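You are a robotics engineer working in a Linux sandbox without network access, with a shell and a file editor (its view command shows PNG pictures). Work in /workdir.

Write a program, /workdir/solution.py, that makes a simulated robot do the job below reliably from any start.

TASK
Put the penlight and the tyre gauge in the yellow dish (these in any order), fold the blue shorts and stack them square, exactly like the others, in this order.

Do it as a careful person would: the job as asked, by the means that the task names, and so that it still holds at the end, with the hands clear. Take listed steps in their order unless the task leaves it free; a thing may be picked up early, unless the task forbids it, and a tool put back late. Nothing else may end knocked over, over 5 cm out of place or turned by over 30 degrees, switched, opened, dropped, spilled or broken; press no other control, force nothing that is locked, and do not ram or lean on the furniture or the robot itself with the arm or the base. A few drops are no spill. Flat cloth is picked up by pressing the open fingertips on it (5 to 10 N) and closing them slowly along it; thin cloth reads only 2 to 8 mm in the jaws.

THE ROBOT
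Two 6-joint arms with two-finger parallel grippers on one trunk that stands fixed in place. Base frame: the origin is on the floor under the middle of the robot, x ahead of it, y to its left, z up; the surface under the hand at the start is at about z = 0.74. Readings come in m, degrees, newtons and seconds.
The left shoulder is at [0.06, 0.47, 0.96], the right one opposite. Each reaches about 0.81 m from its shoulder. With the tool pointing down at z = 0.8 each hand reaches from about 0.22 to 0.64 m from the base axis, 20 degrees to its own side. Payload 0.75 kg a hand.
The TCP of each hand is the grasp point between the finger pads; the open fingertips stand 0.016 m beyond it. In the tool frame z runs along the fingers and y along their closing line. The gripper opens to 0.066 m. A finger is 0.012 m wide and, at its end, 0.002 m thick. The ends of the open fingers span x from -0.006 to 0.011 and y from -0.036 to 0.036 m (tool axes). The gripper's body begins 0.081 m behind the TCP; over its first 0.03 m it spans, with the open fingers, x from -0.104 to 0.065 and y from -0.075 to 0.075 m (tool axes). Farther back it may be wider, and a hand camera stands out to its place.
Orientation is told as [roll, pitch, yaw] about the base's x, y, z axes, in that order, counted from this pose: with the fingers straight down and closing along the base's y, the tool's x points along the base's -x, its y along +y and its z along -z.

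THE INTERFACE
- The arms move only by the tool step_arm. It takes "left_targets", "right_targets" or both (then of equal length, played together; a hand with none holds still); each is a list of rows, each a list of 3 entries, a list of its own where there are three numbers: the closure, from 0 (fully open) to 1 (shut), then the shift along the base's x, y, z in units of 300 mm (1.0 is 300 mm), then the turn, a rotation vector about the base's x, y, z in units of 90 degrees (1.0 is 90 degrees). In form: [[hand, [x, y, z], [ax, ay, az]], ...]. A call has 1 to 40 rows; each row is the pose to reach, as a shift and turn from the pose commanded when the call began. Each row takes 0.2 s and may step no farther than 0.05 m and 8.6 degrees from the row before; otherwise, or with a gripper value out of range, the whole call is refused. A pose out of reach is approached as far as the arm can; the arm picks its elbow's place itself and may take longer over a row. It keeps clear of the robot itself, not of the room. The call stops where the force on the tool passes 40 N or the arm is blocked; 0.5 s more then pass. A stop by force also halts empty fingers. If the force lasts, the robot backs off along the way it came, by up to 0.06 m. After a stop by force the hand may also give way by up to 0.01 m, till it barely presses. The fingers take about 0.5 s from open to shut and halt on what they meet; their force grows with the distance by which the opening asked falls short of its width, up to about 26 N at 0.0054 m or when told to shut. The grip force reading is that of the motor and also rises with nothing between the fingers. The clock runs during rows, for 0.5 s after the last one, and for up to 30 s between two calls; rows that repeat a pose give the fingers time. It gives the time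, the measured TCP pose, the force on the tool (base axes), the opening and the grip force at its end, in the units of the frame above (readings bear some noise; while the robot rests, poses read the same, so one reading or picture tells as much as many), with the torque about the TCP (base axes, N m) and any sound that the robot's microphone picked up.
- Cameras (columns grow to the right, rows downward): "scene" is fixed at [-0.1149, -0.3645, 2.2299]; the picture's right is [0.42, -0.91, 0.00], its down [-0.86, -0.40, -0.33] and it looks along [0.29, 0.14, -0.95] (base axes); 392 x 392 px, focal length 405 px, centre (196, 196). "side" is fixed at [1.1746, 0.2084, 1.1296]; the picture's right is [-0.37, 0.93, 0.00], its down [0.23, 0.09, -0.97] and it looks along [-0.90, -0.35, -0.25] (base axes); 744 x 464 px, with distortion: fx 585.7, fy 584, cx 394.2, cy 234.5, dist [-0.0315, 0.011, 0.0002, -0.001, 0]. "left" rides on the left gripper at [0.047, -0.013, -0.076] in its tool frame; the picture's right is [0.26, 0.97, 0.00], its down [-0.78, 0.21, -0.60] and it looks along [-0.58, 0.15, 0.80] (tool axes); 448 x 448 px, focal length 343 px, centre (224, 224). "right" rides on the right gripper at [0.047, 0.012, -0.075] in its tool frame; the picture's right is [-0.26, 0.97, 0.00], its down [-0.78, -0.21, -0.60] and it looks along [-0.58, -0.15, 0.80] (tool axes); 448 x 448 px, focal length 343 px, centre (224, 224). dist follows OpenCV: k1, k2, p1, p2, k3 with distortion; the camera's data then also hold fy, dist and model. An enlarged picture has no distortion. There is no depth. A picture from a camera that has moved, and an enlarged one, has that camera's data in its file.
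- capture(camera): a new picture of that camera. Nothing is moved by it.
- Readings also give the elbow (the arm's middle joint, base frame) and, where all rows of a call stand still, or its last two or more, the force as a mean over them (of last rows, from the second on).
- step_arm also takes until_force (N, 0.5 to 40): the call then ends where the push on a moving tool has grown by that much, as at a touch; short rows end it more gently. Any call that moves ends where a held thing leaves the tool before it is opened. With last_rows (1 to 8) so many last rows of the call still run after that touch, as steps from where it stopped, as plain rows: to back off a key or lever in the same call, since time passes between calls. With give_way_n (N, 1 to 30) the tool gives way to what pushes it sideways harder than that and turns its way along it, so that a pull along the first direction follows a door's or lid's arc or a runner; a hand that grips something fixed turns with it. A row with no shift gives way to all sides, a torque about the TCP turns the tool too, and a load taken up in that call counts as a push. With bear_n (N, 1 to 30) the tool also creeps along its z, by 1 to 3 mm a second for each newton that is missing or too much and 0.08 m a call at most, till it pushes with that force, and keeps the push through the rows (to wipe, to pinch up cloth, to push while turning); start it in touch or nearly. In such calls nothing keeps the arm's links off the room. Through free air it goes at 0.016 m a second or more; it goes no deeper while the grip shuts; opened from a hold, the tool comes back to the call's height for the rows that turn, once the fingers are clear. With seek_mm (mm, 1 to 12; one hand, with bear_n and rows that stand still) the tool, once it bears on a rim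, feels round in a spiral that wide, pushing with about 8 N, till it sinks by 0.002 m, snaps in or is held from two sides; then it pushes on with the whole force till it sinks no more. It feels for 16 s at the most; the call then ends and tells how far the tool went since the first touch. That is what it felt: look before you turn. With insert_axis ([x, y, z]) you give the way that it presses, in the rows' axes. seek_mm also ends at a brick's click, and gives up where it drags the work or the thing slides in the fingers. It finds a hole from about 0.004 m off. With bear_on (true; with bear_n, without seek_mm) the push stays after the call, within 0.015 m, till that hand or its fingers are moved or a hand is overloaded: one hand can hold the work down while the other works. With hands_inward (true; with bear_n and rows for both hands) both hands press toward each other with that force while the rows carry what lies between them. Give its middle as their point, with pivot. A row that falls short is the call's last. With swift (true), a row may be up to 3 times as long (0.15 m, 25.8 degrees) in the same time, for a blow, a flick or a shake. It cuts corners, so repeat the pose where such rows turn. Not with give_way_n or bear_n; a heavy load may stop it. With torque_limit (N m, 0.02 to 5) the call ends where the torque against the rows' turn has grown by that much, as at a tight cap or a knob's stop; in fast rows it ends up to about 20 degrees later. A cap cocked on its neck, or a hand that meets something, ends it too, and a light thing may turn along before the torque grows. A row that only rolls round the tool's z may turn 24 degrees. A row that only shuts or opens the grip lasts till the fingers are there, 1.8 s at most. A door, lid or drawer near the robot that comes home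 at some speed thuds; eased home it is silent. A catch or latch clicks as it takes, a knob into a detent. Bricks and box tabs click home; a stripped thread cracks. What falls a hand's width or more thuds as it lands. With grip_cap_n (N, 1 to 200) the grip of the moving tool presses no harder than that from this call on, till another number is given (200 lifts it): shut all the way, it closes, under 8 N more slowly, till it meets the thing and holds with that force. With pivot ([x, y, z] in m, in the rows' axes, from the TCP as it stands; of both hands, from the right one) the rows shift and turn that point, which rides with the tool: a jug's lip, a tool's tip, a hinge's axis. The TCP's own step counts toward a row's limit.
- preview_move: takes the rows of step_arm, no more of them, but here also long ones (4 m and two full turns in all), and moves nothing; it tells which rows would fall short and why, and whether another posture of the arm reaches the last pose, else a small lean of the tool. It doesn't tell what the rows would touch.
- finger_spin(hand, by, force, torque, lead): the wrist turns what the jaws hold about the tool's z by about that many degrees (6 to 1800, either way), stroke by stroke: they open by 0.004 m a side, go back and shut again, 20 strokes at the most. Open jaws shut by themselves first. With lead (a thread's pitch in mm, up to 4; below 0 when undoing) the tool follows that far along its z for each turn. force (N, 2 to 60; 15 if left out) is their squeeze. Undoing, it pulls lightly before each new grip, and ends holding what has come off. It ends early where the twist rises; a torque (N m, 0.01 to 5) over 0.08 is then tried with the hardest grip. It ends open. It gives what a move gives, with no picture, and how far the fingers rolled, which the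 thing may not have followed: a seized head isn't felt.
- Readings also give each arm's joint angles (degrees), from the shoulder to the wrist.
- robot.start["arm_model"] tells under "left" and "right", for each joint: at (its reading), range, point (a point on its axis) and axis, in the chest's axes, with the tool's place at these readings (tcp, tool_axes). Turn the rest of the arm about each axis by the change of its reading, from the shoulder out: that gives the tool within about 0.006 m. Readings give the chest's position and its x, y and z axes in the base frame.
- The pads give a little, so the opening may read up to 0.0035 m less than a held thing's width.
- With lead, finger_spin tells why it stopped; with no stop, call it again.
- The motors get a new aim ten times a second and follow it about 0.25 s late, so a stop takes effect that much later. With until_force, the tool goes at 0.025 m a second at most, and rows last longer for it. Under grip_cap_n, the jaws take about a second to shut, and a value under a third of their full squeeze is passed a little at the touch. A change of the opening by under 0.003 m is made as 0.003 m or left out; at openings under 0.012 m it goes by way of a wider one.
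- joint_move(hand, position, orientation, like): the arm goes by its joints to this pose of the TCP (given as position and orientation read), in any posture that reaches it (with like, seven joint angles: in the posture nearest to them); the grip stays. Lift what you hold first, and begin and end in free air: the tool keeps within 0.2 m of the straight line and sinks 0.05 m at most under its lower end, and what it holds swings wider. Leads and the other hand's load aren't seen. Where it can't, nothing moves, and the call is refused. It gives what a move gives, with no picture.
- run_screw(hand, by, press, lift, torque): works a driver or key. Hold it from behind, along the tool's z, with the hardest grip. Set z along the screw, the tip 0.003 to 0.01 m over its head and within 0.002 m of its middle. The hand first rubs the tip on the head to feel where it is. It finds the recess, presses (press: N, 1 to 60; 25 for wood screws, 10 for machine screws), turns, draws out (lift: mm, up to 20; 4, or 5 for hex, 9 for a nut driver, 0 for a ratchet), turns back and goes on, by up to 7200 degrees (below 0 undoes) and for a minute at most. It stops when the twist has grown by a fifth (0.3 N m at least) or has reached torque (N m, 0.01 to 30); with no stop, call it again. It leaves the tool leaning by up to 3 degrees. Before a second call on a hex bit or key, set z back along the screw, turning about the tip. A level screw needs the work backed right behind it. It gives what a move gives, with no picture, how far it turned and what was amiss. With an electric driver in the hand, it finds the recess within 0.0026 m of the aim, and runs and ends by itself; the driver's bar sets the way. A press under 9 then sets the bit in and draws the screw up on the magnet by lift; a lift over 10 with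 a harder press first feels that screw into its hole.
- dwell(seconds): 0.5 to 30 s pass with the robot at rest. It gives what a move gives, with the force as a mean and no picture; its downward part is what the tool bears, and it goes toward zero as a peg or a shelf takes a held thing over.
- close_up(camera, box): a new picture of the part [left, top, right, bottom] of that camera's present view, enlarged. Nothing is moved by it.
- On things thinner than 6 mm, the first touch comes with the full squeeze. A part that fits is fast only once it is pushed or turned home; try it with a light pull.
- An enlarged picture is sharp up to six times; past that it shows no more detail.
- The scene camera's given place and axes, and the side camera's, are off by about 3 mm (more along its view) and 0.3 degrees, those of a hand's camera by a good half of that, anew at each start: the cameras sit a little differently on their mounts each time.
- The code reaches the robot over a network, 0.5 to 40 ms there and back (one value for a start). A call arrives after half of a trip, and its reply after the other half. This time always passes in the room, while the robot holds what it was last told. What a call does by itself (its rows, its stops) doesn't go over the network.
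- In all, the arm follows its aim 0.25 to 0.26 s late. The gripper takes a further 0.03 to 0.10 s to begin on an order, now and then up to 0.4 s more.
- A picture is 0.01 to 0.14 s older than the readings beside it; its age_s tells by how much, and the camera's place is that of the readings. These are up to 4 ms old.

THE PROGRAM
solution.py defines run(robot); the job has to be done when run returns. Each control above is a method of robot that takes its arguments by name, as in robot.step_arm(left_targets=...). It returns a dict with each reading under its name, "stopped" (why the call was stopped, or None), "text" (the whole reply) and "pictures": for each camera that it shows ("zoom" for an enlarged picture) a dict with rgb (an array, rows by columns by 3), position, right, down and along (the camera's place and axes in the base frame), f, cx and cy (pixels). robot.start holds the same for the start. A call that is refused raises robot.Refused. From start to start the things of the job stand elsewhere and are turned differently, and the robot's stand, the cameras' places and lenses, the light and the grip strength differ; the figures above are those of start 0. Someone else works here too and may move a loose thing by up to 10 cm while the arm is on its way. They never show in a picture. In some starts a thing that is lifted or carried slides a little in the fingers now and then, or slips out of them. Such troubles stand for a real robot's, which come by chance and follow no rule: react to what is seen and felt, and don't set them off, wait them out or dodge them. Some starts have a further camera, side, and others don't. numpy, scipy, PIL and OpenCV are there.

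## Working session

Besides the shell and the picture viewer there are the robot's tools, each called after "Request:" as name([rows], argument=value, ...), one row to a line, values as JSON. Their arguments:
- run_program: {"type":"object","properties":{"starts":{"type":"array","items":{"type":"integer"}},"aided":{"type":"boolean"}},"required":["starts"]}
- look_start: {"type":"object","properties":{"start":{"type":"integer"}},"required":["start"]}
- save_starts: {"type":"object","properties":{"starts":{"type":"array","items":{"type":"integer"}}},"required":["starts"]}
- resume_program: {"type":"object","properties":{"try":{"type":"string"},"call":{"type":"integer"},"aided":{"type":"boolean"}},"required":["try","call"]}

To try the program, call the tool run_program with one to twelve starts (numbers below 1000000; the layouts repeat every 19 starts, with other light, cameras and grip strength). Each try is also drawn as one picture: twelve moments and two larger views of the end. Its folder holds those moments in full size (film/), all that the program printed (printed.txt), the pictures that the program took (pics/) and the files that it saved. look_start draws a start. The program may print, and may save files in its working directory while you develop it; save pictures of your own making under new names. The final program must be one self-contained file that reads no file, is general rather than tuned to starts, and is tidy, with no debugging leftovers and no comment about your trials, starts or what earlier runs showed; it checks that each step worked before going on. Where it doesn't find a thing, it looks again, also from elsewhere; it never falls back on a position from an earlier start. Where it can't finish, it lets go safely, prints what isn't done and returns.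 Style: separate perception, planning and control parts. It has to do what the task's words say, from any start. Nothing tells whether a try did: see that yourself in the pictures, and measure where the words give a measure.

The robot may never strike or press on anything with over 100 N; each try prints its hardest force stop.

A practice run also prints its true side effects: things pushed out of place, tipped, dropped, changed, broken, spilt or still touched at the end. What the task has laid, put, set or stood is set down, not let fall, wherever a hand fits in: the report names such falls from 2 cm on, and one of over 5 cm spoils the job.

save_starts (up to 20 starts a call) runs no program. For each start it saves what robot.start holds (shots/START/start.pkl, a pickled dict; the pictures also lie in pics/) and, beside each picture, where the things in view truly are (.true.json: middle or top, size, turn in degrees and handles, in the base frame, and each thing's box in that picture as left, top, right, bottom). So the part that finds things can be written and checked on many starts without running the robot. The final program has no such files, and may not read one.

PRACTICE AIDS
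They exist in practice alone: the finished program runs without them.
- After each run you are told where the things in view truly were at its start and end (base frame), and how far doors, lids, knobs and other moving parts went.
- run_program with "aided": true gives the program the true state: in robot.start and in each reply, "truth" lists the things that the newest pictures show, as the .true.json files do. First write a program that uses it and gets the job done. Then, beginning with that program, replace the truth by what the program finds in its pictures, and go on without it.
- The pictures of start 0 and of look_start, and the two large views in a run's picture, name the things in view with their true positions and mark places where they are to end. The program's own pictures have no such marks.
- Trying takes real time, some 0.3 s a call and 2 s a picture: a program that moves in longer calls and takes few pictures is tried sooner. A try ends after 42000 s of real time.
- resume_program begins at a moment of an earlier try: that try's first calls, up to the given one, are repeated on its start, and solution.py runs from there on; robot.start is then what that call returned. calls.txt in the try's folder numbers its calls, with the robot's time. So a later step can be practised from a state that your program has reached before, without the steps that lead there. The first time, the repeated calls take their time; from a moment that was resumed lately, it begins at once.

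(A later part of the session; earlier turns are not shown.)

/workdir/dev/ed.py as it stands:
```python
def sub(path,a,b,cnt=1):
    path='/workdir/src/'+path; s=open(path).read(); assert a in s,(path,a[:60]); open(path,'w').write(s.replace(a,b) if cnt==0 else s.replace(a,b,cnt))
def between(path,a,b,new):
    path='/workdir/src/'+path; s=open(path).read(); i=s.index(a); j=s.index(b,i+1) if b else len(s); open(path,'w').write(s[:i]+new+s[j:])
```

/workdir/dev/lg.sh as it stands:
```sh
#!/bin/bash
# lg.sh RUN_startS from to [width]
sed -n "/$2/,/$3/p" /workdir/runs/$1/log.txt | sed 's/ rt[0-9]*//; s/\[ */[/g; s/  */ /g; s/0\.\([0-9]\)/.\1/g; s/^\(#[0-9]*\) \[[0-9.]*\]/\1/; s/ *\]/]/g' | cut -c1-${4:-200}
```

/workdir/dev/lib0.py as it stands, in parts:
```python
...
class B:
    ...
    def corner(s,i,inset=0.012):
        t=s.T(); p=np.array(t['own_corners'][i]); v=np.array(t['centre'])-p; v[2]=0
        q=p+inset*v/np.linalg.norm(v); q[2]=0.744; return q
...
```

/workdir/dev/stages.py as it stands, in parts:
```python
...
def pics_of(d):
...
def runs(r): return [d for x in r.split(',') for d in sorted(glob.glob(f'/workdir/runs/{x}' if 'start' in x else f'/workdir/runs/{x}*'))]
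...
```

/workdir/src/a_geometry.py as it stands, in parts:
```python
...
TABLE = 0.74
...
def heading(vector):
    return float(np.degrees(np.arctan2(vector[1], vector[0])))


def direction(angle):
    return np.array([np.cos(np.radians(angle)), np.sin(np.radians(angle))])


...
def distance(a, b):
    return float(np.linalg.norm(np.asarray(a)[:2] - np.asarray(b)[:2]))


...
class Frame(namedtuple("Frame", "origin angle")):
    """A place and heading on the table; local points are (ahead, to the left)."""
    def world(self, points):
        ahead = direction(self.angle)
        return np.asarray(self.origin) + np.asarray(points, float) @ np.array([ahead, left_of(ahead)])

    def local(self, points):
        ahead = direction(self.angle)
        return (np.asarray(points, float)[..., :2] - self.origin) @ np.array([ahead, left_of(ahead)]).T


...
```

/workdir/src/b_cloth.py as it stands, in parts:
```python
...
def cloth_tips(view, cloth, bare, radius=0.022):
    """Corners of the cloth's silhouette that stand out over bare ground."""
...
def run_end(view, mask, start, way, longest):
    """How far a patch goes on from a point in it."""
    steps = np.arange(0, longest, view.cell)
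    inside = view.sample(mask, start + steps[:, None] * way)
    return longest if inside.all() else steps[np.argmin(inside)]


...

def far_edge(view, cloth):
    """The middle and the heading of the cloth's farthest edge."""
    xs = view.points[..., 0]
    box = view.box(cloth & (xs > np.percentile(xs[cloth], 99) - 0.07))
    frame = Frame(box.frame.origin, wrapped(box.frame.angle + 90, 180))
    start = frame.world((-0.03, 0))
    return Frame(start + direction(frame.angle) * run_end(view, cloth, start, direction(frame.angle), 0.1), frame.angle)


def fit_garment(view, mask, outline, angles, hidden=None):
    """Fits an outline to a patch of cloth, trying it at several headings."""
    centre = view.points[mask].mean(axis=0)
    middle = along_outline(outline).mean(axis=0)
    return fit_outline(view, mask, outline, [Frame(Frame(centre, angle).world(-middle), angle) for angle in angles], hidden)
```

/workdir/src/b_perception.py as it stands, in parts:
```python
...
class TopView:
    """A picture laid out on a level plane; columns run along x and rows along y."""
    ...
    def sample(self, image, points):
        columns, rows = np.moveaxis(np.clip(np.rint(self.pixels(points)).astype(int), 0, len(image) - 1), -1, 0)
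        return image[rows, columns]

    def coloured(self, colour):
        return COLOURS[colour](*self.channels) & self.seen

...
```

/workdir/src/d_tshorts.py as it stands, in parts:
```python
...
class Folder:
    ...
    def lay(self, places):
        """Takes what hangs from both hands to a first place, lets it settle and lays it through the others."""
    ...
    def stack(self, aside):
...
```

View /workdir/view/a.png

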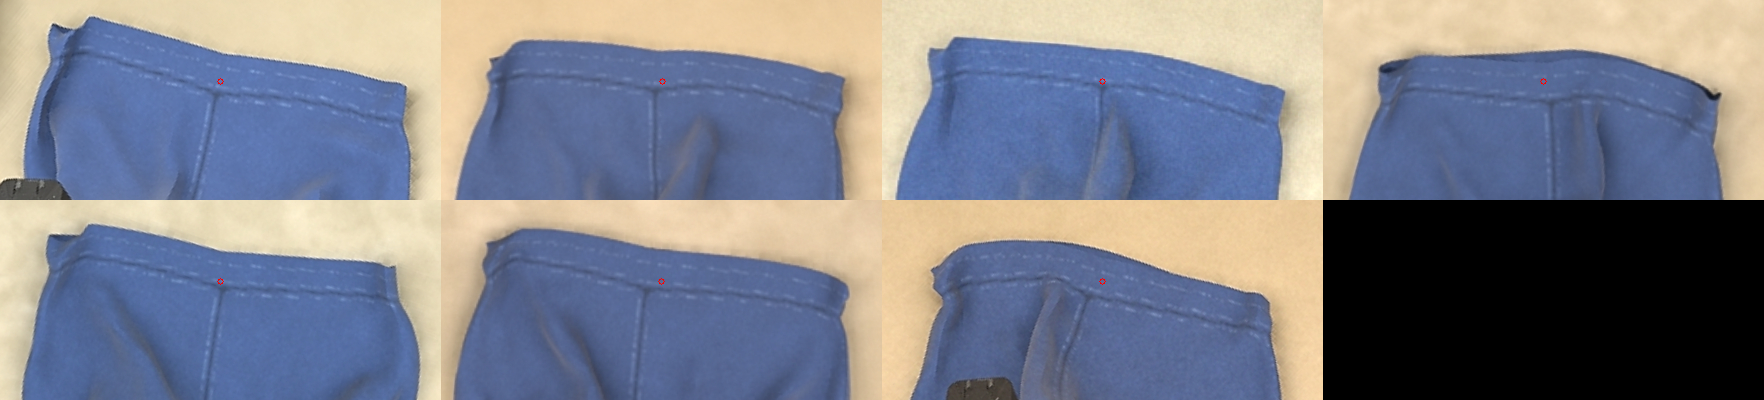

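```bash
cd /workdir
python3 - <<'E'
exec(open('/workdir/dev/ed.py').read())
between('b_cloth.py','def far_edge','def fit_garment','''def edge_point(view, mask, frame, start, angle, longest=0.3):
    """Where a patch ends on the way from a point of a frame along one of its headings."""
    start, way = frame.world(start), direction(frame.angle + angle)
    return start + way * run_end(view, mask, start, way, longest)


def far_edge(view, cloth):
    """The middle and the heading of the cloth's farthest edge."""
    xs = view.points[..., 0]
    far = np.percentile(xs[cloth], 99)
    frame = Frame(view.points[cloth & (np.abs(xs - far + 0.1) < 0.02)].mean(axis=0), 0.0)
    for _ in range(2):
        right, middle, left = (edge_point(view, cloth, frame, (0, side), 0) for side in (-0.1, 0, 0.1))
        angle = heading(left - right) - 90
        edge = Frame(middle, angle)
        sides = [edge.local(edge_point(view, cloth, edge, (-depth, 0), turn))[1]
                 for depth in (0.035, 0.05, 0.065) for turn in (90, -90)]
        frame = Frame(edge.world((-0.08, np.mean(sides))), angle)
    return Frame(edge_point(view, cloth, frame, (0, 0), 0), frame.angle)


def dark_lines(view):
    """How much darker than their surroundings seams and creases are."""
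    brightness = view.channels[2]
    size = int(0.011 / view.cell) | 1
    return 1 - brightness / ndimage.grey_closing(brightness + 1e-3, (size, size))


def waistband_evidence(view, cloth, lines, tip):
    """How clearly a dark seam runs a waistband's width inside an edge that starts at this corner."""
    along, depths = np.arange(0.02, 0.115, 0.003), np.array([-0.012, 0.012, *np.arange(0.03, 0.05, 0.002)])
    grid, best = np.stack(np.meshgrid(along, depths), -1), 0.0
    for side in (1, -1):
        for turn in range(0, 100, 4):
            points = Frame(tip.point, heading(tip.inward) - side * turn).world(grid * (1, side))
            outside, inside = view.sample(cloth, points[:2]).mean(axis=1)
            seams = ndimage.maximum_filter1d(view.sample(lines, points[2:]), 3, axis=0)
            best = max(best, (inside - outside) * np.percentile(seams, 35, axis=1).max().clip(0, 0.12))
    return best


''')
E
cat > dev/t_band.py <<'E'
exec(open('/workdir/dev/stages.py').read().split("if __name__")[0])
import ast
ims=[]; rows=[]
for d in runs('024,025'):
    P=pics_of(d)
    for st,k in (('hung',1),('halved',0),('packed',0)):
        Z=[q for q in P if q['stage']==st and q['cam']=='zoom']
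        if len(Z)<=k: continue
        q=Z[k]; m=re.search(r'cloth (\[\[.*\]\]) neck (\[.*?\])',q['line'])
        if not m: continue
        C=np.array(ast.literal_eval(m[1])); v=TopView(pic(q['file']),C[:,:2].mean(0),0.36,TABLE+0.01,0.0015)
        blue=v.coloured('blue'); lab,n=ndimage.label(blue); ids=v.sample(lab,C[:,:2]*0.7+0.3*C[:,:2].mean(0)); ids=ids[ids>0]
        if not len(ids): continue
        cl=lab==np.bincount(ids).argmax(); L=dark_lines(v); tips=cloth_tips(v,cl,v.seen)
        ev=[waistband_evidence(v,cl,L,t) for t in tips]; good=[min(distance(t.point,c) for c in C[2:])<0.04 for t in tips]
        neck=np.array(ast.literal_eval(m[2])); nk=[distance(t.point,neck)<0.06 for t in tips]
        o=np.argsort(ev)[::-1]
        print(d[-11:],st,' '.join(f"{'W' if good[i] else 'N' if nk[i] else '-'}{ev[i]*1000:.0f}" for i in o))
E
python3 dev/t_band.py 2>&1 | awk '{printf "%s | ", $0; if(NR%2==0) print ""}' | sed 's/_start/_/g'
```

```text
024_58 hung W114 W24 -19 -17 -14 -13 -12 -11 -9 -9 -8 | 024_58 halved N104 W100 -13 -13 | 
024_58 packed W106 N104 -72 -62 -50 -32 -14 | 024_59 hung W103 W95 -20 -13 -12 W10 -10 -9 -7 -7 -7 -7 -6 -6 -5 -3 | 
024_60 hung W120 W72 -19 W16 -15 -14 -12 -12 -9 -8 -8 | 024_60 halved -108 -78 -36 | 
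024_61 hung W103 W95 -18 -12 -11 -10 -8 -8 -7 -7 | 024_64 hung W116 W107 -16 W15 -14 -14 -13 -13 -13 | 
024_64 halved -86 W81 -61 -53 | 024_65 hung W105 -64 -61 -53 W17 -14 -13 -12 -12 -11 -10 -10 -10 -10 -10 -8 -8 | 
024_68 hung W107 W107 -18 -17 -16 -14 -13 -13 W12 -11 -9 | 024_68 halved N111 W84 W81 -21 -13 -11 N10 | 
024_68 packed W91 -85 -79 -76 -73 -48 -46 -23 W20 -17 -17 -14 | 024_75 hung W112 W106 W29 -12 -12 -11 -11 -11 -11 -9 -9 | 
024_75 halved -104 W78 N34 -30 N28 -24 -23 | 024_75 packed -86 -70 W69 W29 N28 N23 -17 -13 -13 -9 | 
025_76 hung W120 W108 -29 -20 -14 W11 -11 -11 -10 | 025_76 halved W116 N115 W79 -14 -13 -11 | 
025_76 packed -120 W116 -97 -86 -39 W38 -32 W26 N23 -19 -16 -12 | 025_77 hung W110 W103 -10 -10 -10 W8 -7 -7 -6 | 
025_77 halved W106 N100 -27 -19 -9 | 025_77 packed W100 N99 -53 -43 -31 W10 W8 -7 -7 W6 -5 | 
025_78 hung W109 W104 -19 -17 -17 -16 -16 -16 -13 -12 -12 -10 -10 -9 -9 | 025_80 hung W98 W96 W25 -24 -20 -20 -19 -18 -17 -16 -14 -14 -13 -13 -13 -12 | 
025_80 halved W107 W105 W104 W103 N102 -25 -17 -15 -14 | 025_81 hung W108 W85 W81 W15 -10 -9 -9 -8 -7 -5 | 
025_81 halved N101 W100 W92 -23 -9 | 025_81 packed -102 -97 -95 W66 W60 W41 -39 -29 -21 | 
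025_83 hung W119 W104 W16 -16 -13 -12 -12 -12 -11 -11 | 025_83 halved N109 W105 -17 -13 -12 | 
025_83 packed N97 -91 W88 -54 N28 -22 -13 -12 -10 | 025_84 hung W113 W103 -20 -15 -15 -14 -14 -13 -12 W12 -12 -11 -10 -10 -8 -5 | 
025_84 halved N101 W90 -40 W20 W17 -16 -14 -12 -11 -10 | 025_84 packed W70 N60 -59 -32 -18 -16 -15 -14 -12 -11 | 
025_88 hung W101 W83 W15 -13 -12 -10 -10 -9 -8 -8 -8 -6 | 025_88 halved W96 W88 -37 -19 W17 -16 -10 -10 | 
025_89 hung W94 W86 -15 -12 -11 -10 -10 -9 -9 W9 -9 -7 -7 -7 -7 -6 | 025_89 halved W100 N99 W99 -24 W22 -8 | 
025_89 packed -71 N47 -40 W34 W28 W28 -26 -14 -8 -7 | 025_91 hung W104 -35 -12 -11 -11 -10 W9 -7 -7 -7 -6 -6 -5 -4 | 
025_91 halved W96 -70 W18 -9 -9 -6 | 025_94 hung W120 W115 -37 -15 -15 -15 -14 -14 W13 | 
025_94 halved N120 W120 W120 -42 -17 | 025_94 packed -111 W111 -84 -78 -73 W43 -27 -20 -13 | 
```

```bash
cd /workdir && dev/lg.sh 022_start43 'TABLE' 'XXXX' 150 | head -75 | cut -c1-150 | awk 'NR>14' | head -60; tail -5 runs/022_start43/log.txt
```

```text
#12 lower<pick_up | l [.284 .38 .788] e[0 -1 4] F[0 0 1] o.052 g0 y63 t7
#13 lower<pick_up | l [.282 .38 .788] e[-2 0 1] F[-1 0 0] o.052 g0 y63 t7
#14 lower<pick_up | l [.283 .38 .759] e[-3 2 3] F[-2 0 2] o.052 g0 y63 t7
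#15 lower<pick_up | l [.283 .38 .756] e[-4 3 4] F[-4 2 7] o.0524 g1 y63 t7
#16 lower<pick_up | l [.282 .38 .756] e[-5 3 -1] F[-2 1 -1] o.052 g0 y63 t7
#17 shut<pick_up | l [.283 .38 .757] e[-4 2 0] F[-1 2 -1] o.0211 g26 y63 t7
#18 pick_up<put_in_dish | l [.28 .38 .803] e[-7 3 -4] F[-2 0 -3] o.0211 g26 y63 t8
#19 set_down<put_in_dish | l [.275 -.018 .796] e[0 4 -5] F[-3 7 0] o.0211 g26 y-90 t8
#20 lower<set_down | l [.275 -.021 .794] e[0 5 -5] F[-3 6 0] o.0211 g26 y-90 t8
#21 lower<set_down | l [.275 -.023 .758] e[1 4 -1] F[0 0 1] o.0211 g26 y-90 t8
#22 let_go<set_down | l [.274 -.024 .757] e[-1 3 -2] F[-2 3 6] o.0455 g0 y-90 t8
#23 withdraw<let_go | l [.274 -.027 .821] e[-1 10 -27] F[0 1 -2] o.0461 g0 y-90 t10
#24 park<look_from_above | l [.111 .734 .998] e[1 4 -2] F[0 3 0] o.0461 g0 y45 t1
#25 close_up scene
 = find_thing penlight Box(F([.276 -.016] 86.8) .065x.027)
#26 close_up scene
 = find_thing dish Box(F([.264 -.414] -9.0) .150x.102)
#27 close_up scene
 = find_thing tyre gauge Box(F([.375 .294] -12.1) .069x.031)
#28 hover<pick_up | r [.276 -.042 .829] e[1 -1 13] F[1 0 1] o.052 g0 y86 t2
#29 capture right
 = find_thing penlight Box(F([.276 -.015] -9.0) .067x.025)
#30 lower<pick_up | r [.271 -.022 .787] e[-3 -8 9] F[-2 -4 0] o.052 g0 y87 t2
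#31 lower<pick_up | r [.276 -.012 .79] e[-4 -5 9] F[-2 -5 1] o.052 g0 y87 t2
#32 lower<pick_up | r [.277 -.01 .769] e[-2 0 13] F[0 1 2] o.052 g0 y87 t2
#33 lower<pick_up | r [.276 -.015 .763] e[-3 -1 11] F[1 2 2] o.052 g0 y87 t2
#34 lower<pick_up | r [.277 -.014 .761] e[-2 0 13] F[1 1 1] o.052 g0 y87 t1
#35 lower<pick_up | r [.277 -.015 .758] e[-2 1 14] F[0 1 9] o.052 g0 y87 t1
#36 lower<pick_up | r [.275 -.018 .758] e[-3 -3 -1] F[2 6 1] o.052 g0 y87 t2
#37 shut<pick_up | r [.275 -.021 .758] e[-4 -5 -1] F[1 5 2] o.023 g26 y87 t2
#38 pick_up<put_in_dish | r [.273 -.025 .794] e[-6 -10 -14] F[0 -1 -2] o.023 g26 y87 t3
#39 lay_in<put_in_dish | r [.257 -.24 .812] e[10 173 11] F[0 1 0] o.0 g0 y89 t2
 >> stopped in row 6 (right hand): the held thing left the tool; the commanded pose is now the measured one
#40 let_go<lay_in | r [.257 -.24 .812] e[0 0 0] F[0 0 0] o.0079 g0 y89 t2
#41 withdraw<let_go | r [.256 -.241 .893] e[-4 -2 -9] F[0 1 -2] o.0079 g0 y89 t4
#42 park<look_from_above | r [.114 -.726 .994] e[4 4 -6] F[1 0 -2] o.0079 g0 y-45 t1
#43 close_up scene
 = find_thing penlight Box(F([.207 -.153] 82.9) .066x.027)
#44 close_up scene
 = find_thing dish Box(F([.264 -.414] -9.0) .150x.102)
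#45 close_up scene
 = find_thing tyre gauge Box(F([.375 .294] -12.1) .069x.031)
#46 hover<pick_up | r [.225 -.182 .856] e[25 -21 29] F[3 4 -2] o.0518 g0 y44 t36
 >> right hand OOR: row 20 (row 20: the arm would meet the robot's body; short by .016 m and .0 degrees)
 >> stopped in row 20 (right hand): the arm was blocked (arm near the robot's body); the commanded pose is now the measured one
#47 capture right
 = find_thing penlight None
#48 park<look_from_above | r [.111 -.728 1.007] e[1 2 7] F[2 1 -2] o.0518 g0 y-45 t2
#49 close_up scene
 = find_thing penlight Box(F([.207 -.153] 81.9) .065x.027)
#50 close_up scene
 = find_thing dish Box(F([.264 -.414] -9.0) .150x.102)
#51 close_up scene
 = find_thing tyre gauge Box(F([.375 .294] -11.3) .069x.031)
#52 hover<pick_up | r [.2 -.164 .85] e[1 -3 22] F[-1 -3 2] o.0518 g0 y46 t35
 >> right hand OOR: row 20 (row 20: the arm would meet the robot's body; short by .011 m and .0 degrees)
#53 capture right
 = find_thing penlight Box(F([.205 -.151] 85.2) .065x.025)
#54 lower<pick_up | r [.201 -.164 .849] e[-11 -20 61] F[-2 -4 1] o.0518 g0 y46 t35
 >> right hand OOR: row 1 (row 1: the arm would meet the robot's body; short by .033 m and .0 degrees)
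    ~~~~~~~~~~~~~^^^^^^^^^^^^^^^^^^^^^^^^^
  File "solution.py", line 1006, in put_in_dish
    raise Setback(f"the {name} does not get into the dish")
<run_path>.Setback: the penlight does not get into the dish
```

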